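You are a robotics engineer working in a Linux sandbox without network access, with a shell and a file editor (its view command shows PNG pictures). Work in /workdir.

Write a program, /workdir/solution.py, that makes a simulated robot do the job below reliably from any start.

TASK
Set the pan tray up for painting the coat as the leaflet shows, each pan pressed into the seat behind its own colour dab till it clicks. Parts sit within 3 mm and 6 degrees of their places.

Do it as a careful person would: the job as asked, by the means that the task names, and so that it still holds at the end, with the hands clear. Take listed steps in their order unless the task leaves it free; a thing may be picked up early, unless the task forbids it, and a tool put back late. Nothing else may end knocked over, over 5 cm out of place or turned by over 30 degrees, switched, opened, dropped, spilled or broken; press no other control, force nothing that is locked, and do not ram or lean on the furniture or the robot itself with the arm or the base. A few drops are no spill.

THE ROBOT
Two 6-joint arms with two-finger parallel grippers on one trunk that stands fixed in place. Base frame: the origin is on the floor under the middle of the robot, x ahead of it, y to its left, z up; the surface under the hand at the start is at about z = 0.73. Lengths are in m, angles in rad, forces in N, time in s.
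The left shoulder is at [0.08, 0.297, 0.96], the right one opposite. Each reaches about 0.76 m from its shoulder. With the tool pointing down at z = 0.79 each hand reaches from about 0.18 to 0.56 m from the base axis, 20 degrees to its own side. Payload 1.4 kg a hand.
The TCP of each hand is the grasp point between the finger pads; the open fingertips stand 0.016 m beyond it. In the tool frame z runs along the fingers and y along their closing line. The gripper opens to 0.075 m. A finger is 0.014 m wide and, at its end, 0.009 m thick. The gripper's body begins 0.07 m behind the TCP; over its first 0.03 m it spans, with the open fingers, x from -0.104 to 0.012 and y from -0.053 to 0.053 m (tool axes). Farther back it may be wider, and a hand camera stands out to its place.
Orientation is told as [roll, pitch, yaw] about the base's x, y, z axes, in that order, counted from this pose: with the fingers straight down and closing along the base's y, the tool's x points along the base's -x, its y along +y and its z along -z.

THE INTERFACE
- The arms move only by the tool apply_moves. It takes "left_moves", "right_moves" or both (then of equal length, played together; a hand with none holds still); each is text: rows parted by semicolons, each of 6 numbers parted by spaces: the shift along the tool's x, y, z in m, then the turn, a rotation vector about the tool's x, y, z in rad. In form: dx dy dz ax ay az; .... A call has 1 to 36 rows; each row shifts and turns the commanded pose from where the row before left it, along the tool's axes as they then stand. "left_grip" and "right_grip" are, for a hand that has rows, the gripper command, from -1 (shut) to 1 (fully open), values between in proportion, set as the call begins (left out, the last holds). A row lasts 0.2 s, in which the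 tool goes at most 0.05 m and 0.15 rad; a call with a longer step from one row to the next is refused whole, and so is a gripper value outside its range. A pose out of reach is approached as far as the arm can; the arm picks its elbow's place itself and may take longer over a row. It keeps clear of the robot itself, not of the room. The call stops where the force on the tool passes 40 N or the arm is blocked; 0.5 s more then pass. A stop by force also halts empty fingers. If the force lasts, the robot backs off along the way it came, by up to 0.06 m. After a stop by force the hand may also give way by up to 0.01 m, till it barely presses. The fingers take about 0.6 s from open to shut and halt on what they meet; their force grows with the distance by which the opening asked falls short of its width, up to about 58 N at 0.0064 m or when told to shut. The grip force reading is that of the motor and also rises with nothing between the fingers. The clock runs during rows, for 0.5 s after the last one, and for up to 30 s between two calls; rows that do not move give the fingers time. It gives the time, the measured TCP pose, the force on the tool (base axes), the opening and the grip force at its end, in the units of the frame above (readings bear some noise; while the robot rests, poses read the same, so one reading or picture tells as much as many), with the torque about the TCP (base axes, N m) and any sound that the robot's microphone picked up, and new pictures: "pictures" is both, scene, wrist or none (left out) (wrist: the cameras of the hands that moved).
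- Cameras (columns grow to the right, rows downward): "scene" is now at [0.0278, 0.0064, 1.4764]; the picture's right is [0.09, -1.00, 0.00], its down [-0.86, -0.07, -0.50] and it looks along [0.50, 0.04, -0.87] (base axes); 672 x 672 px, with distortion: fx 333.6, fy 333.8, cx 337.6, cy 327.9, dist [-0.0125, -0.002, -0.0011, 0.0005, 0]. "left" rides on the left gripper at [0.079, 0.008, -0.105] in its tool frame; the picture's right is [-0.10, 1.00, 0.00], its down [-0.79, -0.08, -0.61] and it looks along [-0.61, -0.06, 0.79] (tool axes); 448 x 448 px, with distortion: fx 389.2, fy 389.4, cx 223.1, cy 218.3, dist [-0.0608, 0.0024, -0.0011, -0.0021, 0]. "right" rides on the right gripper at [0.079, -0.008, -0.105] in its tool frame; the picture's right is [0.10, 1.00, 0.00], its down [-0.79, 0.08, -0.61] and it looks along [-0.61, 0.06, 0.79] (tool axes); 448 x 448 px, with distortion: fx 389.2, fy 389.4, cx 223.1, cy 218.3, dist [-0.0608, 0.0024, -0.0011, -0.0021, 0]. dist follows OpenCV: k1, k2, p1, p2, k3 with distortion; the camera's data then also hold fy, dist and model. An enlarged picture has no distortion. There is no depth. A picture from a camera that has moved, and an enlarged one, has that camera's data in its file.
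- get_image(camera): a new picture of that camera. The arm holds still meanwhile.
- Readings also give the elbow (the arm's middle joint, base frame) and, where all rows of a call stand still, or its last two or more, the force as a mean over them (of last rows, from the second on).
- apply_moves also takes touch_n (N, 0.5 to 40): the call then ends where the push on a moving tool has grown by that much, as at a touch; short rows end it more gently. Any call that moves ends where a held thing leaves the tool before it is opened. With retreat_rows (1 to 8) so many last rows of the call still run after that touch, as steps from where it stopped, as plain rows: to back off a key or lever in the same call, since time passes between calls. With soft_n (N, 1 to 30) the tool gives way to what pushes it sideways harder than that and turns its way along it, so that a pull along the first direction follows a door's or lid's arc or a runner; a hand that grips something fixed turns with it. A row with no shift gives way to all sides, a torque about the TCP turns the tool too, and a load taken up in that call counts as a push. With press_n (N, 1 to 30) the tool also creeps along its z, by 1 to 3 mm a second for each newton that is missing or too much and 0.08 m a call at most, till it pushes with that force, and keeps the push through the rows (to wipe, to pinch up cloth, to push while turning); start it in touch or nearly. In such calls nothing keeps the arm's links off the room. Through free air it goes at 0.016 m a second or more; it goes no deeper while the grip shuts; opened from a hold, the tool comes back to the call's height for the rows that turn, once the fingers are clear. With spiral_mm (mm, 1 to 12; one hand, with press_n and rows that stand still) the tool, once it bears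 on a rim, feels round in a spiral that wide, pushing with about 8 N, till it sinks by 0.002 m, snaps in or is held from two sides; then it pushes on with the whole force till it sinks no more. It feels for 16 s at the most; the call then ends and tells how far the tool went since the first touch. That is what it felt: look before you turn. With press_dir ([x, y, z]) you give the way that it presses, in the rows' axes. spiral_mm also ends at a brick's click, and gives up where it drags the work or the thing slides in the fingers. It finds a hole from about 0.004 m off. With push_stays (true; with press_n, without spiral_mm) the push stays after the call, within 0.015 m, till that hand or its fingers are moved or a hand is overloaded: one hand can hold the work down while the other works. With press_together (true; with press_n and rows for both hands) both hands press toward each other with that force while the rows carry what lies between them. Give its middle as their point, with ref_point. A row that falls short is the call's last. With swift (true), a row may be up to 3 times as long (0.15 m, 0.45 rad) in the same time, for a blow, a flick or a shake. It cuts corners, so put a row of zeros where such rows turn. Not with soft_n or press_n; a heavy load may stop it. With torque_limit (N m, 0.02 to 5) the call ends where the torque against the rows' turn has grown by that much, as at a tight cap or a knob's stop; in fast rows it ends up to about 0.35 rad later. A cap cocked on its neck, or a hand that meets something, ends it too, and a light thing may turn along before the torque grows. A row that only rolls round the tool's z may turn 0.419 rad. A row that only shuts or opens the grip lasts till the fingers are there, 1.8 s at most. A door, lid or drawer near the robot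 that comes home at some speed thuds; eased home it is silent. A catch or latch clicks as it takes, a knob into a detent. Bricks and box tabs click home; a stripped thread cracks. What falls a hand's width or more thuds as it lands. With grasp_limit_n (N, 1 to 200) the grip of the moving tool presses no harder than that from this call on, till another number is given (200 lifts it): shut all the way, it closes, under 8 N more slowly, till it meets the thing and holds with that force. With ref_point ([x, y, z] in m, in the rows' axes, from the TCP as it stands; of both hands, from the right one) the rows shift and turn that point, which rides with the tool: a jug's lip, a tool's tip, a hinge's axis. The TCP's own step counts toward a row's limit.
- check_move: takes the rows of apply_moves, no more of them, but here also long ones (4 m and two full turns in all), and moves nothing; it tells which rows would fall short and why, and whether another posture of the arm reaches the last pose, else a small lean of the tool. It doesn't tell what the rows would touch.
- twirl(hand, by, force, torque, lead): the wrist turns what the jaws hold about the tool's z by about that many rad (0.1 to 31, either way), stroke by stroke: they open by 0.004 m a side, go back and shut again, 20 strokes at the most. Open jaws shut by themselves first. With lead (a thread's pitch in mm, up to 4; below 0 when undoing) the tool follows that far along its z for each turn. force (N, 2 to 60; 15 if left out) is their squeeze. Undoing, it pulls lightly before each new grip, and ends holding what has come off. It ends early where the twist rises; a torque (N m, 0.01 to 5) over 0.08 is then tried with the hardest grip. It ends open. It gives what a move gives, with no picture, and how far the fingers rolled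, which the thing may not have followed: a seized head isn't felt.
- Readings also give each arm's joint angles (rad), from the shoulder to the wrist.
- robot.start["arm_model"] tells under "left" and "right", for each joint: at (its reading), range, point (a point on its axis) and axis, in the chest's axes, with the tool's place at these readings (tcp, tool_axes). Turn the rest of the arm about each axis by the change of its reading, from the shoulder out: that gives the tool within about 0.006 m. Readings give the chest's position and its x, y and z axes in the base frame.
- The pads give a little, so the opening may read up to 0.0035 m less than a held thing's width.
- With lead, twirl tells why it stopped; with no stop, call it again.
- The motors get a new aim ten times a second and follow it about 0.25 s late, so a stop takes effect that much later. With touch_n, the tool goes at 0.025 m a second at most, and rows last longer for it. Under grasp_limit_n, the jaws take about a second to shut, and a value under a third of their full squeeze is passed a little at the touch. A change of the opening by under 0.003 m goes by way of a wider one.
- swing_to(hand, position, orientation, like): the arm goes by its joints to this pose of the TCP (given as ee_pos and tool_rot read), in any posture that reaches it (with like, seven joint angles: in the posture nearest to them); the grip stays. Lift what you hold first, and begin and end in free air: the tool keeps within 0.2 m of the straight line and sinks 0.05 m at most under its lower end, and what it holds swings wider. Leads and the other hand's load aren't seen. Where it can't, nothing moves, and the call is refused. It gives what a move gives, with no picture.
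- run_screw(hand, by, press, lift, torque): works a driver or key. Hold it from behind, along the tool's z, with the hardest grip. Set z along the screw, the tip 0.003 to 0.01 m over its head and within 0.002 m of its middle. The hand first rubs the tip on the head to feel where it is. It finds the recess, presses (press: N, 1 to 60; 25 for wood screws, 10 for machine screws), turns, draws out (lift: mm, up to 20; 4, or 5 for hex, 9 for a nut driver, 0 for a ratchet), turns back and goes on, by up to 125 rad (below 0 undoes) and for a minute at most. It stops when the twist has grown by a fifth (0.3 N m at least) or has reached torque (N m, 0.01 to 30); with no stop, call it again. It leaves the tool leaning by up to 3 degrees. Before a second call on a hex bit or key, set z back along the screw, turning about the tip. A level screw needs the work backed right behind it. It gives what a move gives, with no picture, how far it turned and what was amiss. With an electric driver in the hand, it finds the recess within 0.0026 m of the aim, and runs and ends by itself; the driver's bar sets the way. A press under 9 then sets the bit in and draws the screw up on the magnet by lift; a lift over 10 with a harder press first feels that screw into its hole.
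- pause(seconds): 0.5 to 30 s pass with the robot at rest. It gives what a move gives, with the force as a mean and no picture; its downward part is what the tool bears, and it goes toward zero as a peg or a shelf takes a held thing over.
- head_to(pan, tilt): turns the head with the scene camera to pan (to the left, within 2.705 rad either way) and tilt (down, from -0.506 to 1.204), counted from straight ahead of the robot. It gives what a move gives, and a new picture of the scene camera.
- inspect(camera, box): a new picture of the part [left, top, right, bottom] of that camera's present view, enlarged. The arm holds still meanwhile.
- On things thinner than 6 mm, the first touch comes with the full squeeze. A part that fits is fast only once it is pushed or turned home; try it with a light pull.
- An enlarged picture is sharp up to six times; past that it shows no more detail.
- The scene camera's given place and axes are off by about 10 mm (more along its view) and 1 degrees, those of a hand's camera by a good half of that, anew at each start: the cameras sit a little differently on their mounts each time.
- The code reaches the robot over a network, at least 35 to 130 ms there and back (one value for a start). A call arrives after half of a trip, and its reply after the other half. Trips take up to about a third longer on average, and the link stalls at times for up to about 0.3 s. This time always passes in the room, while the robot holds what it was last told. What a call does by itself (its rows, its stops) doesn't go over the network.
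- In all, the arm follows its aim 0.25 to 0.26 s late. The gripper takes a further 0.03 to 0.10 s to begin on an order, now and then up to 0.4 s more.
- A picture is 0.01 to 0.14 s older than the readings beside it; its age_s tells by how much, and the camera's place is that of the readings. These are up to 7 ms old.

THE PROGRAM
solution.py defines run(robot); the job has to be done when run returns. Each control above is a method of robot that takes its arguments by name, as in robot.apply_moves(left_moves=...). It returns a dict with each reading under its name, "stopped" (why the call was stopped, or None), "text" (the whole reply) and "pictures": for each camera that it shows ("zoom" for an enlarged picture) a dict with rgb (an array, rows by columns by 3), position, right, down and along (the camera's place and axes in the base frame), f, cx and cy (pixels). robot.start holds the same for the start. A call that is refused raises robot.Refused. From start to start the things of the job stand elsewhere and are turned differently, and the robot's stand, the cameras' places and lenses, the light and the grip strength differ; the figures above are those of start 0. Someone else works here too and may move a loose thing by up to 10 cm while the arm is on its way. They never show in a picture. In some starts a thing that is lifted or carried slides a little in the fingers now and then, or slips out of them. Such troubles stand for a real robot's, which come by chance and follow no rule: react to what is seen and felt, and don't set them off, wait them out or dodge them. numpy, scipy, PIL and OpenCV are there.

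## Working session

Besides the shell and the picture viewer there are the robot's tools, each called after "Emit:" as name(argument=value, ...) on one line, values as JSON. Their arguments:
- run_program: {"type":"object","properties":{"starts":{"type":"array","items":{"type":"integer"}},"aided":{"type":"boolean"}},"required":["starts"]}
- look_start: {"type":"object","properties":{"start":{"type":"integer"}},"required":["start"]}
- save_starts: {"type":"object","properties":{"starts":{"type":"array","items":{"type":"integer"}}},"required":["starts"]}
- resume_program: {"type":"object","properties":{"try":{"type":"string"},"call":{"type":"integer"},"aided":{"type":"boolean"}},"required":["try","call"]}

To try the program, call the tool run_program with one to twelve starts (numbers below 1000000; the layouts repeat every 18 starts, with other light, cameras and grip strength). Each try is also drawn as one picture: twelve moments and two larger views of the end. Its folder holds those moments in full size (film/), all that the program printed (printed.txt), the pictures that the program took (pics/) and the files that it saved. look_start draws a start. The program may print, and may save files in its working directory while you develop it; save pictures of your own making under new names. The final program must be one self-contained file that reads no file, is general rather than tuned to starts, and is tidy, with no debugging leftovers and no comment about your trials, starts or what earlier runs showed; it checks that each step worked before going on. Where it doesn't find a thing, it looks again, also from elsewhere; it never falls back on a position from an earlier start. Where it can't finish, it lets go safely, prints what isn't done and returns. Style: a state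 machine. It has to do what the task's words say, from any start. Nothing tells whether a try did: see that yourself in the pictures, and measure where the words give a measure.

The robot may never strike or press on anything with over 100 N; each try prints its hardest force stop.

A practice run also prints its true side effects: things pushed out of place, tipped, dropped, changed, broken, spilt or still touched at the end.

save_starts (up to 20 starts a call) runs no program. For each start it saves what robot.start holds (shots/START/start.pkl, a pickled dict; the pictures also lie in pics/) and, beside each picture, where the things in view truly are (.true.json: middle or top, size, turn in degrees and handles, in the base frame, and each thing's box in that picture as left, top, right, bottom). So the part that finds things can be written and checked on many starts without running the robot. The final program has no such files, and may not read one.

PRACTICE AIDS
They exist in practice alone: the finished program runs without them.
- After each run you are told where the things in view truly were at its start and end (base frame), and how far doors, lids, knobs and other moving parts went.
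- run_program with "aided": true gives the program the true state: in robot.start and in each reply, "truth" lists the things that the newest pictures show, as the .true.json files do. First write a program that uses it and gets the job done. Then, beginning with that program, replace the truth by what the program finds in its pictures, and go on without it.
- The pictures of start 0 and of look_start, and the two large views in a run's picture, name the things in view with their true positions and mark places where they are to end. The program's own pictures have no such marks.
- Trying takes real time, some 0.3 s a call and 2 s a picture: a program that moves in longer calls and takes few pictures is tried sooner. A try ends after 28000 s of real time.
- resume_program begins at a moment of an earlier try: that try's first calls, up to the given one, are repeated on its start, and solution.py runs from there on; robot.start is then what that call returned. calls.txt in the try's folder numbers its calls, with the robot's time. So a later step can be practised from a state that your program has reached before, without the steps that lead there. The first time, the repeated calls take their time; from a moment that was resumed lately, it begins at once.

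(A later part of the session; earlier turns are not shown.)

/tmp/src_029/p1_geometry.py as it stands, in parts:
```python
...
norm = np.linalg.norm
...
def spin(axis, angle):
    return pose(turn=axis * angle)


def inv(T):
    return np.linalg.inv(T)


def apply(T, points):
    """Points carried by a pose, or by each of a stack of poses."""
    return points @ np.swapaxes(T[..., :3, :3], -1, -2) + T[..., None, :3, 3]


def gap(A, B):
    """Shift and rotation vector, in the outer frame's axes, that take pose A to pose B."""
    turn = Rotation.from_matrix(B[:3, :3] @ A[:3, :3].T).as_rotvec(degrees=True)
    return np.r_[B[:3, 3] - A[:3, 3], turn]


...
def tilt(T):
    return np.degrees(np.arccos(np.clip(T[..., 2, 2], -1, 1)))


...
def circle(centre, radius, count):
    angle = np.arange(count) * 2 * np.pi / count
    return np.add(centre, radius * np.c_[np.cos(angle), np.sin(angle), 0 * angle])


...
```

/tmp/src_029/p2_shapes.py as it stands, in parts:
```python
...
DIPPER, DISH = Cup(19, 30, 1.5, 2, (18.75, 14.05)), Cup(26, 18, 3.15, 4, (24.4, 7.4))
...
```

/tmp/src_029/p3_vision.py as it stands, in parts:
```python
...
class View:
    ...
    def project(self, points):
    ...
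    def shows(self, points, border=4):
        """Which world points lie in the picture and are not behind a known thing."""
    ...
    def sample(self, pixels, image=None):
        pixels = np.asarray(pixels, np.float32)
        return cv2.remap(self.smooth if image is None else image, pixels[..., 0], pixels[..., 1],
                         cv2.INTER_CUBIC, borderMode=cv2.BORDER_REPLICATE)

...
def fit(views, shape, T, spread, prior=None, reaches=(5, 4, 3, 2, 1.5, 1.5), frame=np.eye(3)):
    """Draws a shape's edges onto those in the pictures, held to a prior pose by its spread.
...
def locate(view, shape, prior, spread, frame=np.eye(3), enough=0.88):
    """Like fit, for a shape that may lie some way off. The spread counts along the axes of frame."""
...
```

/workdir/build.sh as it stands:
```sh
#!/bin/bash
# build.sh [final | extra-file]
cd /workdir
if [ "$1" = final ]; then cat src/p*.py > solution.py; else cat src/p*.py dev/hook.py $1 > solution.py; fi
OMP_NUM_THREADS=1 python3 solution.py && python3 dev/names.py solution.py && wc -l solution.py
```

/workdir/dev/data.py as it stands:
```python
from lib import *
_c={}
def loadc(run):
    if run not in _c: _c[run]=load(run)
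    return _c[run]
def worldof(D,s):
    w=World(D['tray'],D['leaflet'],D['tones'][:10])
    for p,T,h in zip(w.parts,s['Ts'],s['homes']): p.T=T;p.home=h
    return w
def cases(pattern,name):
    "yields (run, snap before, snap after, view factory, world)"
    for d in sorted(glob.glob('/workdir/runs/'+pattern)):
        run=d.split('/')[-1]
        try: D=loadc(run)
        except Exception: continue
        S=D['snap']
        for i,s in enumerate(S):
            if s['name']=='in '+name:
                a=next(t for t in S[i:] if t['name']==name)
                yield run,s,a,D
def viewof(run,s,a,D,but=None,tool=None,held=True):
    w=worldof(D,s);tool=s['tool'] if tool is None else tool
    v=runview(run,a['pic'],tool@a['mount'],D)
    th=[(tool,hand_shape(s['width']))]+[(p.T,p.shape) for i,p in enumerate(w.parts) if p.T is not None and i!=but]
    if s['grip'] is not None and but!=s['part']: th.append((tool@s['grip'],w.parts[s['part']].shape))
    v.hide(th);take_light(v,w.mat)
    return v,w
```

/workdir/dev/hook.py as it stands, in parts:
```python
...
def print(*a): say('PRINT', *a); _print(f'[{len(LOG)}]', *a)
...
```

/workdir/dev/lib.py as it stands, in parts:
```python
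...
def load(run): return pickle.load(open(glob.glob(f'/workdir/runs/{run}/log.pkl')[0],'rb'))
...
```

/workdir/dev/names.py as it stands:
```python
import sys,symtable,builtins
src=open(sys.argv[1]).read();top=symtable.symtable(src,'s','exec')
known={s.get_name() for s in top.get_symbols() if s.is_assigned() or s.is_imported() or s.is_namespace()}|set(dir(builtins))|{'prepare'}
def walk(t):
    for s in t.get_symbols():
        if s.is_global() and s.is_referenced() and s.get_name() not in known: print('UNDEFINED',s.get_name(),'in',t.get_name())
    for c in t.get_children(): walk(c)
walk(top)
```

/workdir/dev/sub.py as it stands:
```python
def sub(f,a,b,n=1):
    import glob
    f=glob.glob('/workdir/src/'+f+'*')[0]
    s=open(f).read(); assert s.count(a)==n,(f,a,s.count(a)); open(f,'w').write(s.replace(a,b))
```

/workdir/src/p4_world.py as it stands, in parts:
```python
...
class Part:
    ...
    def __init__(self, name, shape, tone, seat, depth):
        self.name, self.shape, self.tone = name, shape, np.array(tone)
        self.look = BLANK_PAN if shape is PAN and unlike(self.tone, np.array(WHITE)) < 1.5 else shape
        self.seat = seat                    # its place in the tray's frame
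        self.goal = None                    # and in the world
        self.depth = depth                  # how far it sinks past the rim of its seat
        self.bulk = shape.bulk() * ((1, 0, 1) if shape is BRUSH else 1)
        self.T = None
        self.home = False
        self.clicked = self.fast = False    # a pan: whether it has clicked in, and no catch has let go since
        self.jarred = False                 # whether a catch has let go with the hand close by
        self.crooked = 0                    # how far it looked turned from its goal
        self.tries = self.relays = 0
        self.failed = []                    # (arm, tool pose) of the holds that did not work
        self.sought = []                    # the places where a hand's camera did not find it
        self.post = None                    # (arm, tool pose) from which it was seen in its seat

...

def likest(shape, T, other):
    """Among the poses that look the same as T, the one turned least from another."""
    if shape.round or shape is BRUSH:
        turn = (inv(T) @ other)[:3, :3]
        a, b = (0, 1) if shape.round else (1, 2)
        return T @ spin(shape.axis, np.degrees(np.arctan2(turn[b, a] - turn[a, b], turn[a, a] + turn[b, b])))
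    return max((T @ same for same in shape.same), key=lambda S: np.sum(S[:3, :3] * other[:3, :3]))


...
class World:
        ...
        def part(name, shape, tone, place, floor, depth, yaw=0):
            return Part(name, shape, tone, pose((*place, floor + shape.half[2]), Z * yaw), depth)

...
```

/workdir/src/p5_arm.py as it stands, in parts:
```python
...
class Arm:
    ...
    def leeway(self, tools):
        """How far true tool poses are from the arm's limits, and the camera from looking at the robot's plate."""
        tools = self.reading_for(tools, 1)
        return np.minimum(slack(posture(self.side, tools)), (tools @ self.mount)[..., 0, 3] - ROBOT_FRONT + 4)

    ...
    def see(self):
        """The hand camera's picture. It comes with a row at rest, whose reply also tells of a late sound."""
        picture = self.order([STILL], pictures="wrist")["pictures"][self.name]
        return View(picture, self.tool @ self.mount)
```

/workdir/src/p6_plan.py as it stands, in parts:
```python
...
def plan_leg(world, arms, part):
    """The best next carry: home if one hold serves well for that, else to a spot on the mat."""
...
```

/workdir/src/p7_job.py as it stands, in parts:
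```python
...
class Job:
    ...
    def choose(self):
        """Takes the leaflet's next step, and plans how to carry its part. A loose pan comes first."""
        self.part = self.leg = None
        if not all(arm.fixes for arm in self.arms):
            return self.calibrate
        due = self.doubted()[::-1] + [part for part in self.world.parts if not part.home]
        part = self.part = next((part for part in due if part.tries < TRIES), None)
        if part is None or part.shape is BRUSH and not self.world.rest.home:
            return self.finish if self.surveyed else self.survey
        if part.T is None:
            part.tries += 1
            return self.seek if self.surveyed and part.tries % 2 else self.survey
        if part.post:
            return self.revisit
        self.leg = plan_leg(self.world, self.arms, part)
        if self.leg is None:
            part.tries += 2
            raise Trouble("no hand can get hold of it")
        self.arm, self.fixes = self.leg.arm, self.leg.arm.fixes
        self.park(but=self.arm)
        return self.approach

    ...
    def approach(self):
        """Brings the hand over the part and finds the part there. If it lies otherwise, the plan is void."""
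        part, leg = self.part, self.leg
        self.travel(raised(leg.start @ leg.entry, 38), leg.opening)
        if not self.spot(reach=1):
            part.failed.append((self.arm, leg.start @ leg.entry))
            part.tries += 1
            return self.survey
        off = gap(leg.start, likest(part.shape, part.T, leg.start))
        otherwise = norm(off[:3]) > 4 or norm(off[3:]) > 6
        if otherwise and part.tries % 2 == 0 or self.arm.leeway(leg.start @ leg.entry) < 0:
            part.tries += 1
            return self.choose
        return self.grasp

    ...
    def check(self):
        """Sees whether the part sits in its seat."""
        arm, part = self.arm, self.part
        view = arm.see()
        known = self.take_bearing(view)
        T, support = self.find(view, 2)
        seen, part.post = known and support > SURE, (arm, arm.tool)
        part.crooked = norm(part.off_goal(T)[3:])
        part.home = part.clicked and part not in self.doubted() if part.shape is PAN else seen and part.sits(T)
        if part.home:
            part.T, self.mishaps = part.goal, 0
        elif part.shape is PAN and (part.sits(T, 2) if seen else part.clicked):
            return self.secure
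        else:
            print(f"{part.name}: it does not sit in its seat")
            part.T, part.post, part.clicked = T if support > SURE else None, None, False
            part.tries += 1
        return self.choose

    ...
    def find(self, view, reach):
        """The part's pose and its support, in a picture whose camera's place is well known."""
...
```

View /tmp/a.jpg

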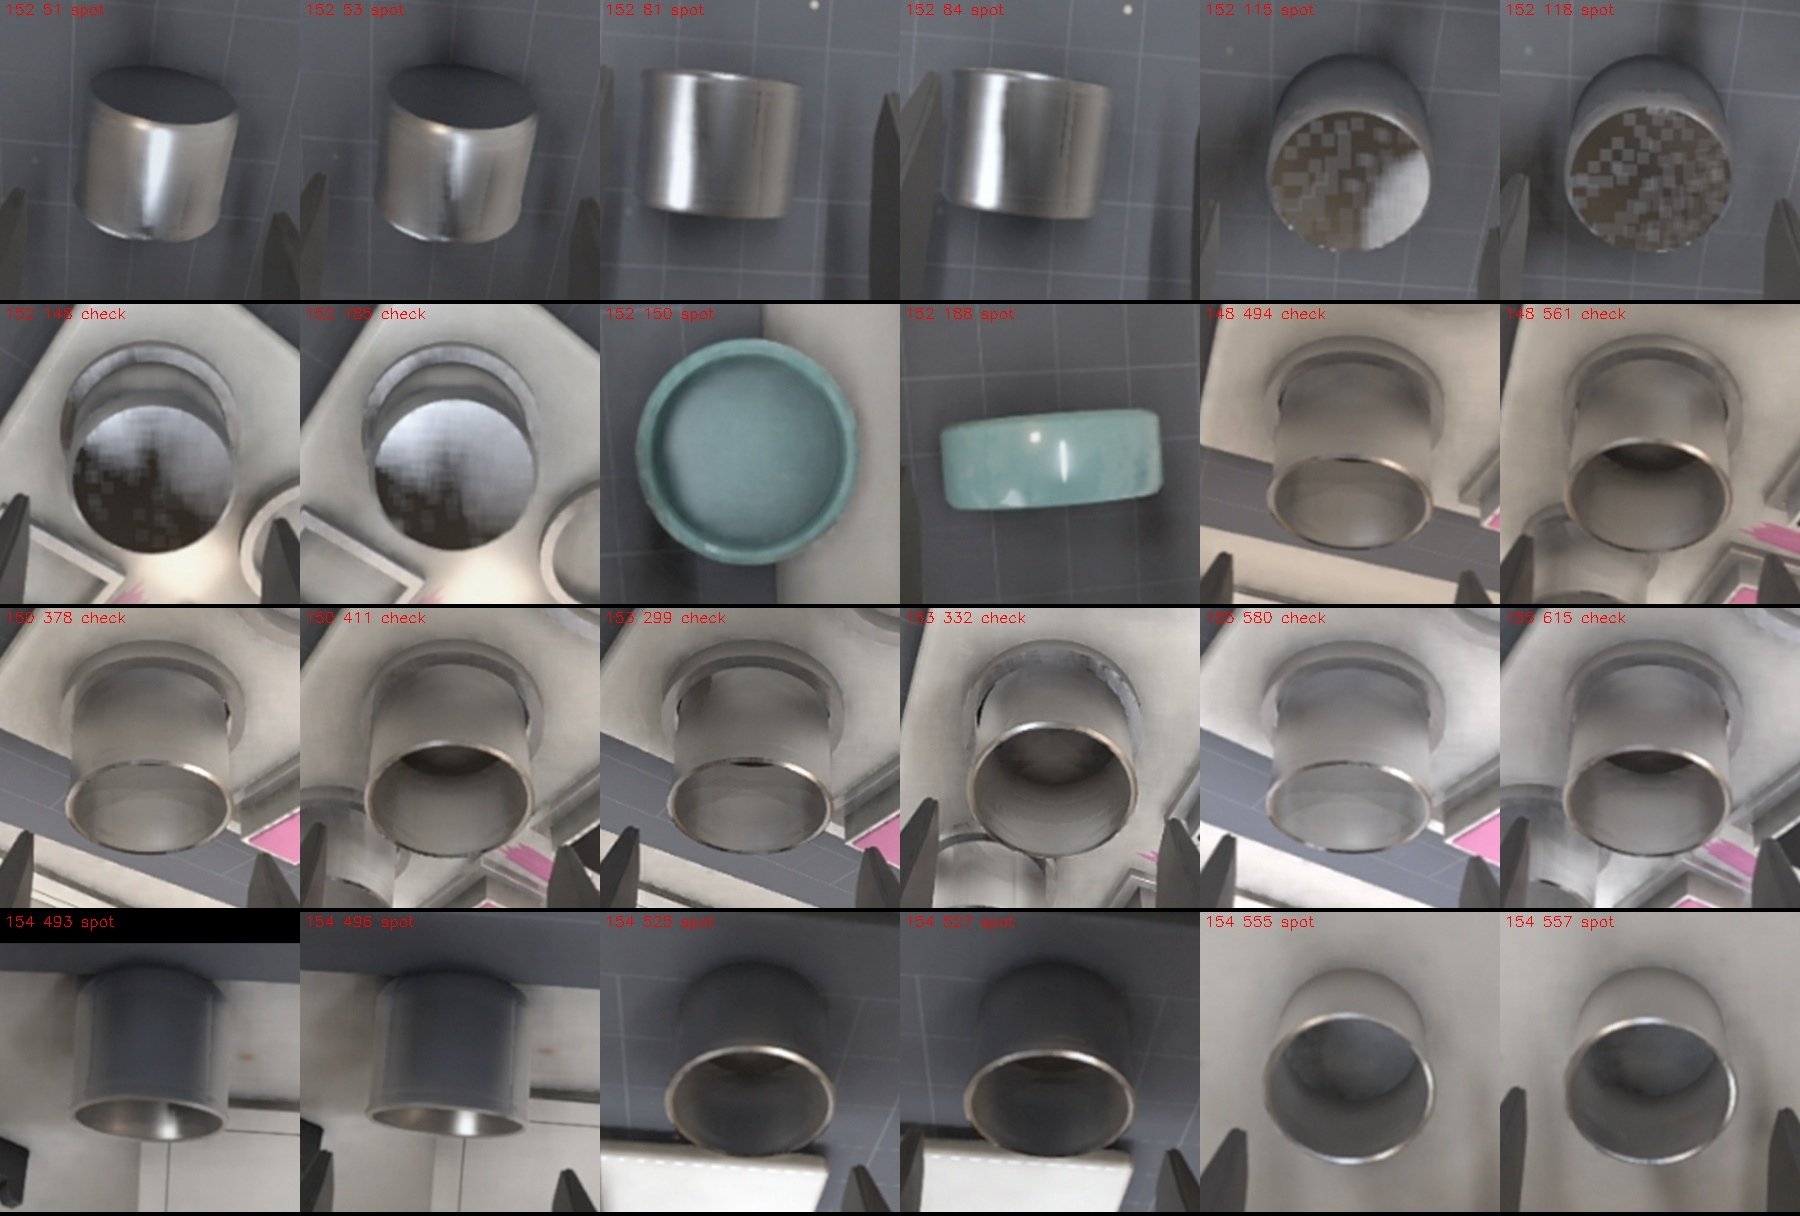

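```bash
cd /workdir/dev; cat > t86.py <<'EOF'
from data import *
def ridge(view,shape,T):
    out=circle((0,0,0),1,60); lip=apply(T,out*shape.lip[0]+Z*shape.lip[1]); along=np.cross(Z,out)@T[:3,:3].T
    sight=view.camera[:3,3]-lip
    across=np.cross(along,sight); across/=norm(across,axis=1)[:,None]
    clear=view.shows(lip)
    steps=np.arange(-3,3.01,0.25)
    prof=sum(view.sample(view.project(lip[:,None]+across[:,None]*steps[:,None]+along[:,None]*k)) for k in (-.7,0,.7)).mean(-1)[clear]
    p=np.log(np.maximum(prof/3,4))
    k=5
    a,b=p[:,k:-k]-p[:,:-2*k],p[:,k:-k]-p[:,2*k:]
    r=np.where(a*b>0,np.minimum(abs(a),abs(b)),0)[:,3:-3].max(1)
    rb=np.minimum(a,b)[:,3:-3].max(1)
    return r,rb
rows=[]
for pat in ('042_*','039_*','036_*','029_*'):
  for name in ('spot','check'):
    for run,s,a,D in cases(pat,name):
        if s['part'] not in (10,11): continue
        T=a['Ts'][s['part']]
        if T is None: continue
        v,w=viewof(run,s,a,D,but=s['part'],tool=a['tool'])
        T,sup,_=locate(v,DIPPER,T,(2,2,2,3,3,3))
        F,supf,_=fit([v],DIPPER,T@spin(X,180),(2,2,2,3,3,3))
        e=v.camera[:3,3]-T[:3,3]; el=np.degrees(np.arcsin(e@T[:3,2]/norm(e)))
        r,rb=ridge(v,DIPPER,T)
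        rows.append((run,a['call'],name,round(tilt(T)),round(el),round(sup,2),round(supf,2),round(np.mean(r>0.08),2),round(np.mean(rb>0.08),2),round(np.median(r),2)))
  _c.clear() if 0 else None
pickle.dump(rows,open('/tmp/ridge.pkl','wb'))
for r in rows:
    if r[0].startswith('042'): print(*r)
o=[r for r in rows if not r[0].startswith('042')]
print(len(o))
for r in sorted(o,key=lambda r:r[7])[:25]: print(*r)
print(np.percentile([r[7] for r in o],[5,25,50,75]))
EOF
time OMP_NUM_THREADS=1 python3 t86.py
```

```text
042_start151 23 spot 14 83 0.78 0.82 0.97 0.95 0.27
042_start151 26 spot 14 82 0.78 0.74 0.92 0.9 0.26
042_start151 57 spot 90 -66 0.66 0.53 0.15 0.02 0.0
042_start151 62 spot 86 -66 0.67 0.58 0.17 0.05 0.01
042_start152 23 spot 22 19 0.7 0.67 0.37 0.25 0.06
042_start152 25 spot 21 17 0.58 0.56 0.37 0.13 0.05
042_start152 51 spot 90 24 0.7 0.7 0.4 0.15 0.05
042_start152 53 spot 90 27 0.71 0.71 0.42 0.15 0.05
042_start152 81 spot 91 2 0.62 0.62 0.07 0.07 0.01
042_start152 84 spot 91 3 0.63 0.67 0.03 0.03 0.01
042_start152 115 spot 1 59 0.74 0.87 0.53 0.53 0.11
042_start152 118 spot 0 61 0.67 0.85 0.82 0.68 0.17
042_start159 15 spot 17 10 0.65 0.64 0.67 0.15 0.16
042_start159 19 spot 15 11 0.78 0.76 0.58 0.33 0.11
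042_start159 46 spot 3 39 0.26 0.24 0.22 0.13 0.0
042_start159 51 spot 0 39 0.86 0.81 0.82 0.65 0.42
042_start159 53 spot 0 33 0.81 0.7 0.73 0.53 0.15
042_start159 83 spot 2 48 0.78 0.64 0.48 0.47 0.07
042_start159 88 spot 0 47 0.77 0.76 0.52 0.52 0.09
042_start159 92 spot 0 42 0.77 0.63 0.57 0.4 0.16
042_start152 148 check 2 62 0.67 0.67 0.38 0.18 0.04
042_start152 185 check 2 67 0.62 0.71 0.35 0.0 0.04
042_start152 193 check 2 68 0.67 0.76 0.33 0.0 0.03
042_start152 198 check 1 65 0.66 0.72 0.4 0.02 0.04
042_start152 203 check 0 66 0.66 0.69 0.37 0.0 0.04
042_start159 81 check 2 35 0.73 0.67 0.6 0.32 0.12
042_start159 121 check 2 45 0.76 0.7 0.53 0.27 0.12
260
039_start159 374 spot 19 12 0.02 0.02 0.0 0.0 0.0
036_start145 624 spot 1 58 0.75 0.59 0.15 0.15 0.0
036_start145 627 spot 1 48 0.71 0.64 0.15 0.15 0.0
039_start149 333 spot 0 46 0.7 0.65 0.2 0.18 0.0
029_start128 300 spot 1 64 0.22 0.25 0.2 0.2 0.01
036_start147 328 spot 0 27 0.75 0.7 0.23 0.07 0.02
029_start126 356 spot 1 29 0.8 0.76 0.23 0.03 0.03
029_start131 346 spot 1 53 0.67 0.65 0.27 0.27 0.02
036_start144 362 spot 2 31 0.76 0.72 0.28 0.02 0.05
029_start127 585 spot 2 49 0.73 0.72 0.29 0.29 0.03
039_start149 336 spot 1 37 0.71 0.67 0.3 0.3 0.01
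036_start138 276 spot 3 71 0.36 0.41 0.3 0.28 0.03
029_start127 582 spot 1 53 0.76 0.79 0.3 0.24 0.03
029_start135 456 spot 0 37 0.7 0.66 0.3 0.12 0.03
036_start147 358 check 1 27 0.73 0.72 0.33 0.3 0.04
029_start129 284 spot 0 28 0.89 0.76 0.33 0.17 0.05
036_start144 359 spot 0 34 0.81 0.66 0.35 0.15 0.06
029_start126 353 spot 0 34 0.87 0.74 0.35 0.17 0.05
039_start148 466 spot 0 34 0.79 0.72 0.37 0.2 0.04
036_start147 326 spot 0 36 0.81 0.67 0.37 0.23 0.03
029_start129 281 spot 0 31 0.91 0.83 0.37 0.18 0.04
029_start135 453 spot 0 40 0.69 0.66 0.37 0.28 0.01
039_start153 268 spot 0 38 0.83 0.68 0.4 0.15 0.06
036_start140 306 spot 2 27 0.73 0.66 0.4 0.23 0.05
036_start138 345 check 0 48 0.74 0.62 0.4 0.22 0.03
[0.3  0.53 0.67 0.82]
real	4m24.825s
user	4m10.846s
sys	0m11.326s
```

```bash
cd /workdir/dev; python3 - <<'EOF'
import pickle,numpy as np
rows=pickle.load(open('/tmp/ridge.pkl','rb'))
o=[r for r in rows if not r[0].startswith('042') and r[5]>0.55]
d=np.array([r[6]-r[5] for r in o]);print(len(o),np.percentile(d,[1,5,25,50,75,90,95,99,100]))
for r in sorted(o,key=lambda r:r[5]-r[6])[:20]: print(*r)
EOF
grep -h "==" /workdir/runs/0{27,28,29,36,39}_*/trace.txt | awk '{for(i=1;i<=NF;i++) if($i=="tilt"){t=$(i+1)+0; if(t>40) print}}' | cut -c1-170
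```

```text
251 [-0.21 -0.17 -0.12 -0.07 -0.03 -0.01  0.02  0.06  0.15]
039_start151 327 spot 15 60 0.62 0.77 0.63 0.57 0.13
036_start140 303 spot 0 47 0.89 0.96 0.5 0.36 0.08
029_start128 403 check 1 40 0.68 0.75 0.63 0.28 0.13
036_start146 396 check 1 35 0.72 0.77 0.45 0.23 0.07
029_start130 753 spot 0 24 0.69 0.74 0.52 0.28 0.08
029_start127 650 check 1 37 0.77 0.82 0.58 0.42 0.13
039_start157 341 spot 16 83 0.72 0.76 0.8 0.8 0.4
029_start135 423 spot 21 49 0.71 0.75 0.63 0.63 0.28
039_start154 555 spot 0 63 0.74 0.77 0.5 0.5 0.08
039_start157 336 spot 17 82 0.75 0.78 0.91 0.91 0.38
029_start127 582 spot 1 53 0.76 0.79 0.3 0.24 0.03
039_start153 265 spot 1 39 0.79 0.82 0.45 0.23 0.06
036_start139 600 check 1 62 0.8 0.83 0.4 0.3 0.06
039_start153 301 spot 24 51 0.85 0.86 0.62 0.62 0.22
036_start136 477 spot 0 49 0.83 0.84 0.67 0.63 0.24
036_start137 420 check 0 28 0.78 0.79 0.68 0.43 0.2
029_start125 397 check 1 61 0.75 0.76 0.67 0.67 0.23
029_start129 350 check 2 37 0.77 0.78 0.53 0.28 0.09
036_start139 338 spot 14 81 0.68 0.69 0.95 0.75 0.26
039_start155 580 check 2 35 0.71 0.71 0.77 0.4 0.19
[565 t872.1] == yellow brush at [413. 141. 770.] tilt 180: left c3.8 w10/24 lean 0,0 slack 44,44 
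[579 t898.0] == yellow brush at [442. 151. 770.] tilt 180: left c3.9 w10/24 lean 0,0 slack 41,41 
[563 t932.2] == yellow brush at [423. 157. 770.] tilt 180: left c3.9 w10/24 lean 0,0 slack 44,44 
[545 t870.6] == blue brush at [437. 120. 770.] tilt 180: left c2.2 w10/24 lean 0,0 slack 39,39 
```

```bash
cd /workdir; rm -rf /tmp/src_042; cp -r src /tmp/src_042; cd dev; python3 - <<'EOF'
from sub import sub
sub('p4','''        self.crooked = 0                    # how far it looked turned from its goal
''','''        self.crooked = 0                    # how far it looked turned from its goal
        self.toppled = False                # a cup: whether it has lain on its side, so that either end may be up
''')
sub('p4','''def likest(shape, T, other):''','''def either_way(view, shape, T):
    """The pose of a cup, or the overturned one if a picture that shows an end of it bears that out better."""
    eye = (inv(T) @ view.camera)[:3, 3]
    this, other = (fit([view], shape, T @ spin(X, flip), (2, 2, 2, 3, 3, 3))[1] for flip in (0, 180))
    return T @ spin(X, 180) if abs(eye[2]) > norm(eye) / 3 and other > this + 0.04 else T


def likest(shape, T, other):''')
sub('p7','''        self.leg = plan_leg(self.world, self.arms, part)
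''','''        part.toppled |= part.shape.round and tilt(part.T) > 45
        self.leg = plan_leg(self.world, self.arms, part)
''')
sub('p7','''        off = gap(leg.start, likest(part.shape, part.T, leg.start))
        otherwise = norm(off[:3]) > 4 or norm(off[3:]) > 6
        if otherwise and part.tries % 2 == 0 or self.arm.leeway(leg.start @ leg.entry) < 0:
''','''        if part.toppled:
            part.T = either_way(self.arm.see(), part.shape, part.T)
        off = gap(leg.start, likest(part.shape, part.T, leg.start))
        otherwise = (norm(off[:3]) > 4 or norm(off[3:]) > 6) and part.tries % 2 == 0
        if otherwise or norm(off[3:]) > 45 or self.arm.leeway(leg.start @ leg.entry) < 0:
''')
sub('p7','''        T, support = self.find(view, 2)
''','''        T, support = self.find(view, 2)
        T = either_way(view, part.shape, T) if part.toppled else T
''')
EOF
cd ..; ./build.sh dev/x12.py; cat runs/042_start151/trace.txt | cut -c1-200 | head -90
```

```text
2058 solution.py
[7 t6.8] start tray [412.19  18.1 ] 0.95 leaflet [0.97, 0.88, 0.87] missing [] doubted []
[7 t6.8]   choose
[9 t49.8]   bearing 0.92 d [ 14.3 -20.2  -3.1  -0.3   2.2  -1.1] 
[9 t49.8]   mount [-1.35 -5.6   4.82]
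[9 t49.8]   choose
[12 t63.6]   bearing 0.95 d [15.9 -7.6 -2.   2.7 -0.3  0.5] 
[12 t63.6]   mount [-5.43 -4.    1.34]
[12 t63.6]   choose
[12 t63.6] PRINT pan 4 of the back row: no hand can get hold of it
[12 t63.6]   recover
[15 t72.1] survey tray [412.19  18.1 ] 0.95  missing [] doubted []
[15 t72.1]   choose
[15 t72.1] PRINT pan 4 of the back row: no hand can get hold of it
[15 t72.1]   recover
[17 t72.1] survey tray [412.19  18.1 ] 0.95  missing [] doubted []
[17 t72.1]   choose
[17 t72.1] PRINT pan 4 of the back row: no hand can get hold of it
[17 t72.1]   recover
[19 t72.1] survey tray [412.19  18.1 ] 0.95  missing [] doubted []
[19 t72.1]   choose
[19 t72.1] PRINT pan 4 of the back row: no hand can get hold of it
[19 t72.1]   recover
[21 t72.1] survey tray [412.19  18.1 ] 0.95  missing [] doubted []
[21 t72.1] == front dipper at [ 507. -348.  750.] tilt 19: right c6.3 w38/52 lean 21,50 slack 26,50 via [263. 139. 757.]
[23 t103.1]   spot 0.78 d [-5.3  7.7 -1.3  0.  -0.  -0. ] err [ 15.8 -12.3  -5.9  -0.3   2.2  -1.1]
[26 t107.0]   spot 0.78 d [ 0.1 -1.1 -0.1 -0.   0.   0. ] err [ 16.  -13.3  -6.   -0.3   2.2  -1.1]
[37 t120.0]   feel 0.78 w 37.7 grip-plan [-1.4  0.5  1.2 -1.1 -0.5 -0.9]
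[39 t128.4]   feel 0.71 w 37.7 grip-plan [-1.4  0.5  1.5 -1.   0.9 -0.9]
[49 t139.3]   sink 9 miss [1.3 3.5 5.4] lead [ -3.5  -8.4 -12.1] Fz 3.3
[55 t150.8] survey tray [412.19  18.1 ] 0.95  missing [] doubted []
[55 t150.8] == front dipper at [266. 139. 757.] tilt 90: left c14.5 w38/52 lean 50,40 slack 17,31 via [263. 139. 753.]
[57 t175.2]   spot 0.66 d [-4.8 -2.3  2.2  0.1  0.  -0. ] err [ 10.5 -17.5  -0.9   2.8  -0.3   0.5]
[62 t181.0]   spot 0.63 d [-0.4 -0.5  0.1 -0.1 -0.   0. ] err [ 10.2 -17.7  -1.1   2.6  -0.3   0.5]
[67 t187.6]   feel 0.78 w 36.7 grip-plan [-2.3 -0.1  7.  -0.   1.1 -0. ]
[69 t196.3]   feel 0.90 w 36.3 grip-plan [-3.8 -0.3  8.9 -0.   1.  -0. ]
[76 t204.0]   sink 6 miss [-0.4 -0.8 50.1] lead [  1.3   2.4 -12.8] Fz -1.3
[84 t214.5] survey tray [412.19  18.1 ] 0.95  missing ['front dipper'] doubted []
[84 t214.5]   choose
[86 t214.5] survey tray [412.19  18.1 ] 0.95  missing ['front dipper'] doubted []
[86 t214.5]   choose
[88 t233.9]   bearing 0.94 d [-3.8  5.6  3.3  1.3 -0.3  0. ] 
[91 t244.8]   bearing 0.97 d [-1.8 -2.7  3.3 -0.4  1.3  0.5] 
[93 t255.3]   bearing 0.96 d [ 1.4  2.4 -1.1  0.1 -0.5 -0. ] 
[96 t268.9]   bearing 0.00 d [0. 0. 0. 0. 0. 0.] 
[96 t268.9]   seek
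[96 t268.9]   choose
[99 t276.5] survey tray [412.19  18.1 ] 0.95  missing [] doubted []
[99 t276.5] == front dipper at [ 486. -639.  745.] tilt 0: right c2.5 w38/52 lean 0,0 slack -14,41 
[101 t293.7]   spot 0.03 d [ 0.  -0.1 -0.  -0.   0.  -0. ] err [ 17.6 -17.2  -3.7   0.2   2.   -1.1]
[104 t300.9] survey tray [412.19  18.1 ] 0.95  missing [] doubted []
[104 t300.9] == front dipper at [286. -65. 757.] tilt 90: right c20.7 w38/52 lean 50,40 slack 24,18 via [262. -81. 753.]
[106 t320.8]   spot 0.25 d [0. 0. 0. 0. 0. 0.] err [ 16.9 -17.   -3.2   0.4   2.   -1. ]
[109 t327.2] survey tray [412.19  18.1 ] 0.95  missing [] doubted []
[109 t327.2] == front dipper at [287.  24. 757.] tilt 90: right c19.1 w38/52 lean 52,40 slack 26,19 via [262. -81. 753.]
[111 t346.7]   spot 0.33 d [0. 0. 0. 0. 0. 0.] err [ 17.4 -17.2  -3.5   0.3   2.   -1.1]
[114 t354.7] survey tray [412.19  18.1 ] 0.95  missing ['front dipper'] doubted []
[114 t354.7]   choose
[116 t354.7] survey tray [412.19  18.1 ] 0.95  missing ['front dipper'] doubted []
[116 t354.7]   choose
[118 t382.1]   bearing 0.92 d [ 0.  -0.  -0.5  0.1 -0.  -0.2] 
[118 t382.1]   seek
[118 t382.1] == front dipper at [ 406. -283.  763.] tilt 90: right c16.8 w38/52 lean 40,50 slack 38,56 via [ 531. -163.  753.]
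[120 t395.6]   spot 0.51 d [-0.1  0.1 -0.1  0.  -0.  -0. ] err [ 16.4 -14.2  -5.7  -0.2   2.1  -1.1]
[123 t402.6] survey tray [412.19  18.1 ] 0.95  missing ['front dipper'] doubted []
[123 t402.6]   choose
[123 t402.6] PRINT Not done: pan 4 of the back row is not in its place.
[123 t402.6] PRINT Not done: front dipper is not in its place.
[123 t402.6]   finish
```

```bash
cd /workdir/dev; python3 - <<'EOF'
from data import *
D=load('042_start151')
for i in range(66,79):
    n,k,r=D['log'][i]
    print(i+1,n,len(k.get('left_moves','').split(';')),np.round(np.array(r['left_ee_pos'])*1000),np.round(r['left_joint angles'],2),r['left_contact_force'],r.get('stopped'),[l[:200] for l in r['text'].split('\n') if l.strip() and not any(l.startswith(p) for p in ('time_s','left','right','chest','head pan','stopped'))], k.get('left_moves','')[:60])
EOF
cd ..; for f in runs/0{27,28,29,36,39}_*/trace.txt; do awk -v f=$f '/ via /{v=1} /== /&&!/ via /{v=0} v&&/sink/{print f, $0; v=0}' $f; done | awk '{print}' | sed 's/runs\///; s/\/trace.txt//' | cut -c1-120
```

```text
67 apply_moves 1 [251. 162. 790.] [ 0.17  0.15  0.    2.74  0.03  0.67 -1.28] [0.1, 0.5, -1.2] None [] 0 0 0 0 0 0
68 apply_moves 30 [243. 135. 867.] [ 1.11  0.53  0.    1.89  1.2   1.97 -0.64] [-0.7, 0.9, -0.7] None [] -0.020291 -0.000186 -0.015514 0.000000 -0.000000 0.000000;-0
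69 apply_moves 1 [243. 135. 867.] [ 1.11  0.53  0.    1.89  1.2   1.97 -0.64] [-0.2, 1.2, -0.7] None [] 0 0 0 0 0 0
70 apply_moves 10 [245. 134. 824.] [ 1.11  0.65  0.    1.92  1.07  1.98 -0.63] [1.1, -1.7, -0.2] None [] -0.005286 0.000195 0.007647 -0.000077 0.002186 0.000090;-0.0
71 apply_moves 2 [245. 135. 824.] [ 1.1   0.65  0.    1.92  1.07  1.98 -0.63] [0.0, -0.2, 0.4] None [] -0.000678 0.000060 0.001993 -0.001937 0.002021 -0.000532;0 0
72 apply_moves 2 [245. 135. 824.] [ 1.1   0.65  0.    1.92  1.07  1.98 -0.63] [0.6, 0.2, 0.1] None [] -0.000776 0.000037 0.001915 -0.001937 0.000921 -0.000539;0 0
73 apply_moves 2 [245. 135. 824.] [ 1.1   0.65  0.    1.92  1.07  1.98 -0.63] [0.4, -0.2, -0.3] None [] -0.000819 0.000052 0.001884 -0.001937 0.000921 -0.000539;0 0
74 apply_moves 2 [245. 135. 823.] [ 1.1   0.65  0.    1.92  1.07  1.98 -0.63] [-0.3, -1.0, -0.1] None [] -0.000807 0.000105 0.001893 -0.001937 0.000921 -0.000539;0 0
75 apply_moves 2 [245. 135. 823.] [ 1.1   0.65  0.    1.92  1.07  1.98 -0.63] [0.5, 0.8, -0.4] None [] -0.000807 0.000105 0.001893 -0.001937 0.000921 -0.000539;0 0
76 apply_moves 2 [245. 135. 823.] [ 1.1   0.65  0.    1.92  1.07  1.98 -0.63] [0.2, 0.2, -1.3] None [] -0.001397 0.000102 0.002701 -0.001936 0.000921 -0.000539;0 0
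77 apply_moves 2 [242. 137. 828.] [ 1.11  0.64  0.    1.92  1.09  1.98 -0.63] [0.4, 0.2, 0.2] None [] 0.003754 -0.000377 -0.008297 0.008071 -0.003213 0.002251;0 0
78 apply_moves 1 [244. 135. 830.] [ 1.11  0.64  0.    1.9   1.1   1.98 -0.63] [0.7, -0.2, 0.1] None [] 0 0 0 0 0 0
79 apply_moves 6 [242. 137. 844.] [ 1.11  0.61  0.    1.9   1.15  1.98 -0.63] [0.3, -0.9, -0.9] None [] 0.004825 -0.000599 -0.006310 0.001707 0.001914 0.001019;0.00
027_start100 [138 t201.9]   sink 10 miss [ 0.8 -0.3 -1.6] lead [ -2.9   3.3 -12.6] Fz 5.9
027_start100 [220 t326.2]   sink 11 miss [-0.5 -0.7 -0.1] lead [  1.6   1.1 -13.3] Fz 6.1
027_start100 [402 t576.2]   sink 12 miss [ 0.7 -0.4 -1.7] lead [ -2.2  -1.6 -12. ] Fz 7.7
027_start100 [459 t662.9]   sink 10 miss [ 0.8  2.6 -0.4] lead [ -2.   -6.3 -12.3] Fz 2.6
027_start100 [585 t865.2]   sink 10 miss [0.8 2.3 1.8] lead [ -0.3  -6.1 -12.4] Fz 3.8
027_start101 [504 t716.3]   sink 9 miss [1.  0.1 3.4] lead [ -3.8  -3.  -12.7] Fz 3.7
027_start102 [60 t118.2]   sink 12 miss [ 1.1 -0.4 -2.2] lead [ -0.3   0.6 -13.1] Fz 6.3
027_start103 [320 t537.3]   sink 6 miss [ 2.2 -0.1 16.9] lead [ -9.    1.  -12.8] Fz 6.3
027_start104 [382 t552.5]   sink 12 miss [ 0.4  3.4 -2.4] lead [  1.6  -9.  -13.4] Fz 8.4
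027_start104 [511 t735.2]   sink 11 miss [-0.1  0.8 -1.3] lead [ -1.3  -2.2 -12.7] Fz 5.3
027_start105 [159 t252.9]   sink 11 miss [-0.  -0.1  0.2] lead [  2.7  -1.3 -12.3] Fz 7.2
027_start105 [393 t611.2]   sink 10 miss [ 1.2  2.  -0.3] lead [ -3.6  -8.9 -12.9] Fz 2.2
027_start106 [132 t201.7]   sink 11 miss [ 0.9 -0.9  0.8] lead [ -1.2   2.6 -13.5] Fz 9.6
027_start106 [238 t337.9]   sink 11 miss [-0.4 -1.1  0.4] lead [  3.2  -0.2 -12.1] Fz 9.0
027_start106 [431 t590.6]   sink 12 miss [-0.2 -0.5 -0.3] lead [  3.3  -0.6 -13.2] Fz 7.7
027_start107 [137 t224.6]   sink 11 miss [ 1.  -0.7 -0.9] lead [ -3.9   3.  -14.7] Fz 9.8
027_start107 [235 t374.9]   sink 12 miss [ 0.5 -0.4 -0.9] lead [ -2.1   3.5 -13.4] Fz 7.7
027_start108 [138 t234.8]   sink 11 miss [ 0.2 -1.2  0.2] lead [ -2.6   4.3 -12.3] Fz 7.1
027_start108 [483 t744.2]   sink 13 miss [ 2.1  1.7 -3.9] lead [-10.7  -6.3 -14.6] Fz 8.0
027_start14 [375 t582.0]   sink 11 miss [-0.1  1.7 -0.1] lead [  2.5  -4.5 -12.6] Fz 9.4
027_start14 [478 t719.5]   sink 11 miss [ 0.3  1.5 -0.5] lead [ -1.3  -4.5 -13.4] Fz 7.1
028_start109 [38 t95.0]   sink 11 miss [ 1.1 -1.3 -0.7] lead [ -3.5  -0.6 -13.2] Fz 7.1
028_start109 [326 t514.7]   sink 10 miss [-0.1  0.   1.4] lead [ -0.3  -0.7 -12.1] Fz 7.4
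028_start109 [547 t841.8]   sink 12 miss [ 0.   0.3 -1.3] lead [  2.6   0.2 -13.5] Fz 10.0
028_start109 [617 t949.6]   sink 11 miss [ 2.   1.  -1.6] lead [ -6.   -4.9 -12.2] Fz 4.6
028_start109 [949 t1429.0]   sink 11 miss [ 0.1  0.6 -0.6] lead [  0.2  -0.4 -12. ] Fz 4.9
028_start110 [336 t517.5]   sink 11 miss [0.6 0.5 0.2] lead [ -2.1  -2.8 -12.6] Fz 5.3
028_start110 [461 t723.9]   sink 11 miss [1.2 2.7 1.1] lead [ -5.2  -8.4 -13.6] Fz 3.6
028_start111 [609 t910.8]   sink 12 miss [ 0.6  0.4 -3.5] lead [ -0.5   0.8 -14.3] Fz 8.2
028_start112 [122 t211.9]   sink 11 miss [0.5 0.2 0.9] lead [  1.3  -2.3 -14.9] Fz 8.8
028_start112 [185 t315.4]   sink 13 miss [-0.1 -0.1 -0.6] lead [  1.8  -0.3 -13.2] Fz 8.2
028_start112 [350 t549.3]   sink 12 miss [ 1.3 -0.2 -0.7] lead [ -1.7   0.5 -13.1] Fz 6.6
028_start112 [507 t791.3]   sink 11 miss [ 1.6  1.2 -0.6] lead [ -3.9  -3.8 -13.7] Fz 6.2
028_start113 [287 t429.0]   sink 12 miss [ 2.1  0.5 -0.4] lead [ -7.7   0.8 -13.4] Fz 9.1
028_start113 [417 t618.3]   sink 8 miss [ 0.3 -0.5  3.5] lead [  0.2   0.6 -12.1] Fz 4.1
028_start113 [515 t770.6]   sink 10 miss [1.1 0.9 1.2] lead [ -3.1  -3.9 -12.5] Fz 4.3
028_start114 [493 t744.4]   sink 10 miss [0.4 1.1 1. ] lead [ -1.5  -4.1 -12.2] Fz 4.4
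028_start116 [155 t254.8]   sink 10 miss [ 0.6 -0.8  0.4] lead [ -3.8   5.9 -12.8] Fz 7.0
028_start116 [243 t384.3]   sink 11 miss [-0.4  0.6  0.6] lead [  1.5   0.4 -13.6] Fz 9.2
028_start116 [479 t750.1]   sink 12 miss [ 0.9 -0.8 -0.5] lead [ -1.9   2.3 -13. ] Fz 7.9
028_start117 [462 t755.5]   sink 11 miss [ 0.   0.4 -1.5] lead [ -1.    0.1 -12.6] Fz 5.7
028_start118 [113 t189.2]   sink 12 miss [ 1.5  0.3 -2.1] lead [ -5.4   0.6 -14.8] Fz 11.4
028_start118 [185 t299.6]   sink 12 miss [ 0.1 -0.2 -1.6] lead [ -1.2   2.2 -12.3] Fz 8.9
028_start118 [463 t685.9]   sink 12 miss [-0.1 -0.8 -2.2] lead [ -1.    2.1 -13.3] Fz 7.3
028_start118 [566 t831.0]   sink 11 miss [ 2.3  3.1 -2.5] lead [ -8.2  -8.5 -12.9] Fz 4.2
028_start119 [416 t586.9]   sink 12 miss [ 0.8  0.5 -1. ] lead [  0.5  -0.9 -15.1] Fz 5.6
028_start123 [192 t291.9]   sink 12 miss [ 0.5 -0.3  0.5] lead [ -0.1   0.3 -12.5] Fz 7.9
028_start123 [387 t593.8]   sink 11 miss [ 1.7  2.1 -0.6] lead [ -3.7  -8.3 -13.5] Fz 3.4
029_start124 [149 t239.9]   sink 10 miss [ 0.6 -0.9  1.8] lead [ -0.8   3.2 -13.2] Fz 9.5
029_start124 [241 t355.2]   sink 11 miss [ 0.7 -0.5 -0.4] lead [ -0.4   4.7 -12.3] Fz 9.2
029_start124 [417 t611.5]   sink 11 miss [ 0.1 -0.8  0. ] lead [ -1.3   1.6 -12.2] Fz 7.2
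029_start125 [134 t225.2]   sink 11 miss [ 0.1 -0.8 -1.1] lead [ -1.    1.  -12.5] Fz 8.7
029_start125 [197 t316.0]   sink 11 miss [ 0.8 -0.6 -0.6] lead [ -2.8   5.3 -12.3] Fz 7.7
029_start126 [145 t236.0]   sink 10 miss [ 0.1 -0.1  0.8] lead [  2.2   1.9 -12.1] Fz 7.6
029_start126 [382 t583.2]   sink 12 miss [ 1.   1.3 -4. ] lead [ -3.   -3.1 -12.2] Fz 5.8
029_start127 [35 t95.8]   sink 11 miss [ 2.4 -1.5 -1.4] lead [ -9.2   4.  -12.3] Fz 6.6
029_start127 [73 t175.4]   sink 12 miss [ 0.3  0.3 -1.9] lead [ -0.7  -0.8 -12.3] Fz 6.4
029_start127 [297 t475.2]   sink 12 miss [ 1.8 -0.8  0.8] lead [ -7.7   0.6 -13.5] Fz 9.4
029_start127 [537 t791.8]   sink 12 miss [ 0.8 -1.  -0.1] lead [ -0.2   4.6 -13.7] Fz 8.8
029_start127 [611 t903.0]   sink 11 miss [ 0.8  0.6 -1.5] lead [ -4.2  -2.4 -13.9] Fz 5.0
029_start128 [326 t522.9]   sink 11 miss [ 1.   1.4 -0.2] lead [ -1.9  -3.6 -12.2] Fz 5.8
029_start128 [470 t749.0]   sink 13 miss [2.2 1.7 0.2] lead [ -5.8  -8.1 -14.7] Fz 4.2
029_start129 [412 t566.0]   sink 12 miss [ 0.9 -0.1 -1.7] lead [ -2.8  -2.  -12.2] Fz 6.2
029_start130 [121 t197.6]   sink 11 miss [ 0.6  0.3 -0. ] lead [ -0.3   3.  -12.8] Fz 9.0
029_start130 [180 t290.2]   sink 13 miss [-0.5 -0.  -0.8] lead [  4.   -4.2 -12.6] Fz 7.9
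029_start130 [687 t1005.6]   sink 12 miss [ 0.1 -0.2 -0.3] lead [ -1.1  -1.5 -12.8] Fz 5.1
029_start131 [248 t354.8]   sink 11 miss [1.2 1.5 0.1] lead [ -1.4  -4.1 -12.4] Fz 8.0
029_start131 [370 t524.4]   sink 9 miss [ 0.3 -0.4  2.8] lead [ -0.1   1.4 -14.6] Fz 7.8
029_start131 [500 t725.3]   sink 9 miss [1.  1.2 2. ] lead [ -3.9  -5.9 -12.8] Fz 6.4
029_start132 [462 t661.3]   sink 11 miss [1.6 1.8 0.8] lead [ -2.7  -7.  -13.2] Fz 5.5
029_start134 [145 t217.2]   sink 10 miss [ 1.4 -0.9  0.5] lead [ -2.8   6.  -12.4] Fz 10.4
029_start134 [230 t324.6]   sink 11 miss [-0.6 -0.2  0.6] lead [  3.3   0.8 -13.7] Fz 8.2
029_start134 [455 t658.9]   sink 11 miss [ 0.7 -1.  -0.3] lead [ -2.6   3.4 -13.8] Fz 7.0
029_start135 [542 t784.6]   sink 11 miss [ 0.1  1.1 -1.7] lead [ -2.6  -3.9 -12.6] Fz 7.6
036_start136 [142 t252.6]   sink 12 miss [ 0.1 -0.4 -2.3] lead [  0.1  -0.3 -13.4] Fz 9.1
036_start136 [254 t419.6]   sink 11 miss [ 0.8 -1.4 -0.3] lead [ -2.9   5.2 -13.6] Fz 4.9
036_start136 [440 t716.5]   sink 12 miss [ 1.2 -1.1 -1.6] lead [ -3.4   3.8 -12.9] Fz 7.5
036_start136 [540 t871.4]   sink 12 miss [ 2.8  2.3 -0.5] lead [ -6.8  -9.7 -14.9] Fz 4.8
036_start137 [514 t768.7]   sink 10 miss [0.9 0.7 2.2] lead [ -3.1  -3.1 -13.5] Fz 5.5
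036_start139 [359 t634.6]   sink 8 miss [0.4 0.4 4.7] lead [ -2.6  -0.1 -12.8] Fz 6.4
036_start140 [332 t567.4]   sink 12 miss [ 2.1  1.1 -3.5] lead [ -5.   -4.  -12.6] Fz 4.9
036_start140 [483 t784.9]   sink 10 miss [ 0.9  1.9 -0.2] lead [ -2.4  -5.  -12.1] Fz 5.8
036_start141 [178 t304.8]   sink 10 miss [-0.2 -0.2  0. ] lead [ -0.3   0.9 -12. ] Fz 5.9
036_start141 [558 t876.5]   sink 11 miss [ 0.1  0.  -0.8] lead [  2.4   0.9 -13.2] Fz 6.0
036_start141 [656 t1028.1]   sink 10 miss [ 1.3  2.8 -0.1] lead [ -6.   -8.5 -12.2] Fz 2.4
036_start142 [156 t271.1]   sink 10 miss [ 1.3 -1.1 -0.1] lead [ -4.    6.4 -12.1] Fz 8.3
036_start142 [244 t410.6]   sink 12 miss [ 0.3 -0.6 -0.8] lead [ -1.    2.1 -14.8] Fz 11.2
036_start142 [406 t703.2]   sink 12 miss [ 0.7 -0.5 -0.6] lead [  0.1   3.4 -12.9] Fz 7.4
036_start143 [115 t211.6]   sink 11 miss [ 0.7 -0.4 -1. ] lead [ -5.1   3.  -13.6] Fz 10.7
036_start144 [135 t237.7]   sink 11 miss [ 0.9 -1.2  0. ] lead [ -1.7   5.6 -12.8] Fz 9.8
036_start144 [384 t618.6]   sink 13 miss [ 1.8  0.8 -4.1] lead [ -6.7  -3.9 -13.2] Fz 5.9
036_start145 [38 t100.3]   sink 12 miss [ 2.8 -1.3 -1.3] lead [-10.3   7.4 -13.1] Fz 6.4
036_start145 [245 t424.4]   sink 12 miss [ 0.7  0.1 -0.1] lead [ -0.8   1.7 -13.6] Fz 7.6
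036_start145 [544 t894.1]   sink 11 miss [ 0.7 -0.6  0.1] lead [  0.8   3.7 -13.3] Fz 5.6
036_start145 [649 t1068.6]   sink 12 miss [ 0.8  0.2 -2.9] lead [ -2.7  -1.5 -12. ] Fz 5.8
036_start146 [326 t547.6]   sink 10 miss [ 0.  -0.7  0.4] lead [ -1.3   1.8 -13.4] Fz 6.9
036_start146 [452 t772.4]   sink 11 miss [1.7 2.6 0.3] lead [ -5.3  -8.4 -12.1] Fz 3.0
036_start147 [419 t669.2]   sink 12 miss [ 0.6  0.8 -2.3] lead [ -3.   -4.6 -14.7] Fz 5.3
039_start148 [130 t224.7]   sink 11 miss [ 0.  -0.4 -0.2] lead [ -0.4   0.5 -12.4] Fz 5.8
039_start148 [225 t381.4]   sink 12 miss [ 1.1  0.4 -0.8] lead [ -2.   -0.4 -13.1] Fz 6.9
039_start148 [429 t694.9]   sink 12 miss [ 0.3 -0.8 -0.7] lead [  0.1   1.9 -13.5] Fz 6.7
039_start148 [519 t855.6]   sink 12 miss [ 1.6  2.7 -0.7] lead [ -4.2  -7.5 -13.7] Fz 6.8
039_start149 [264 t405.4]   sink 12 miss [ 1.8 -1.  -0.6] lead [ -1.1   6.9 -13.3] Fz 6.5
039_start149 [445 t735.9]   sink 12 miss [1.3 1.3 0.5] lead [ -4.   -5.2 -12.5] Fz 4.0
039_start150 [471 t752.0]   sink 11 miss [ 1.1  1.5 -0.3] lead [ -3.9  -6.2 -12.5] Fz 5.6
039_start152 [113 t198.0]   sink 10 miss [-0.2  0.1  0.5] lead [  1.4  -1.7 -12. ] Fz 8.6
039_start152 [204 t336.1]   sink 11 miss [ 0.7 -0.5  0.8] lead [ -2.8   1.  -14.7] Fz 8.2
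039_start152 [397 t684.3]   sink 11 miss [ 0.1 -0.6 -0.2] lead [  1.    3.8 -12.8] Fz 6.2
039_start153 [389 t676.2]   sink 11 miss [ 0.3  0.5 -1.3] lead [ -0.9  -1.7 -12.5] Fz 8.3
039_start154 [141 t228.6]   sink 12 miss [ 0.5 -0.6 -1.6] lead [ -1.    2.5 -13.1] Fz 8.8
039_start154 [203 t333.0]   sink 12 miss [ 0.3 -0.8 -1.4] lead [ -1.2   2.3 -14.8] Fz 8.9
039_start154 [459 t726.3]   sink 13 miss [ 0.9 -0.6 -1.5] lead [ -1.4   1.3 -13.4] Fz 7.7
039_start154 [516 t825.3]   sink 11 miss [ 1.4  2.1 -1.2] lead [ -4.7  -7.5 -13. ] Fz 5.2
039_start155 [673 t1040.1]   sink 10 miss [1.1 0.4 0.5] lead [ -1.5  -0.6 -12.9] Fz 4.8
039_start156 [66 t137.0]   sink 12 miss [ 1.1  0.1 -1.9] lead [ -5.5  -0.1 -13.5] Fz 4.4
039_start157 [361 t676.2]   sink 11 miss [ 1.3  0.9 -1.6] lead [ -7.   -2.  -12.6] Fz 4.4
039_start158 [541 t954.4]   sink 11 miss [-0.3  1.5 -1.2] lead [  1.   -2.8 -12.3] Fz 9.5
039_start158 [677 t1156.7]   sink 11 miss [ 1.6  1.6 -0.2] lead [ -5.8  -5.3 -12.4] Fz 6.6
039_start159 [147 t253.8]   sink 11 miss [ 1.1 -0.5  0.2] lead [ -3.5   1.5 -12.5] Fz 7.7
```

```bash
cd /workdir; ls runs/042_start151 | grep -v ^ov_; python3 - <<'EOF'
import cv2,numpy as np
a=[cv2.resize(cv2.imread(f'/workdir/runs/042_start151/ov_{c}.jpg'),(900,900)) for c in ('0084_survey0','0084_survey1')]
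cv2.imwrite('/tmp/a.jpg',np.hstack(a))
EOF
```

```text
calls.txt
film
film.png
log.pkl
pics
printed.txt
solution.py
trace.txt
```

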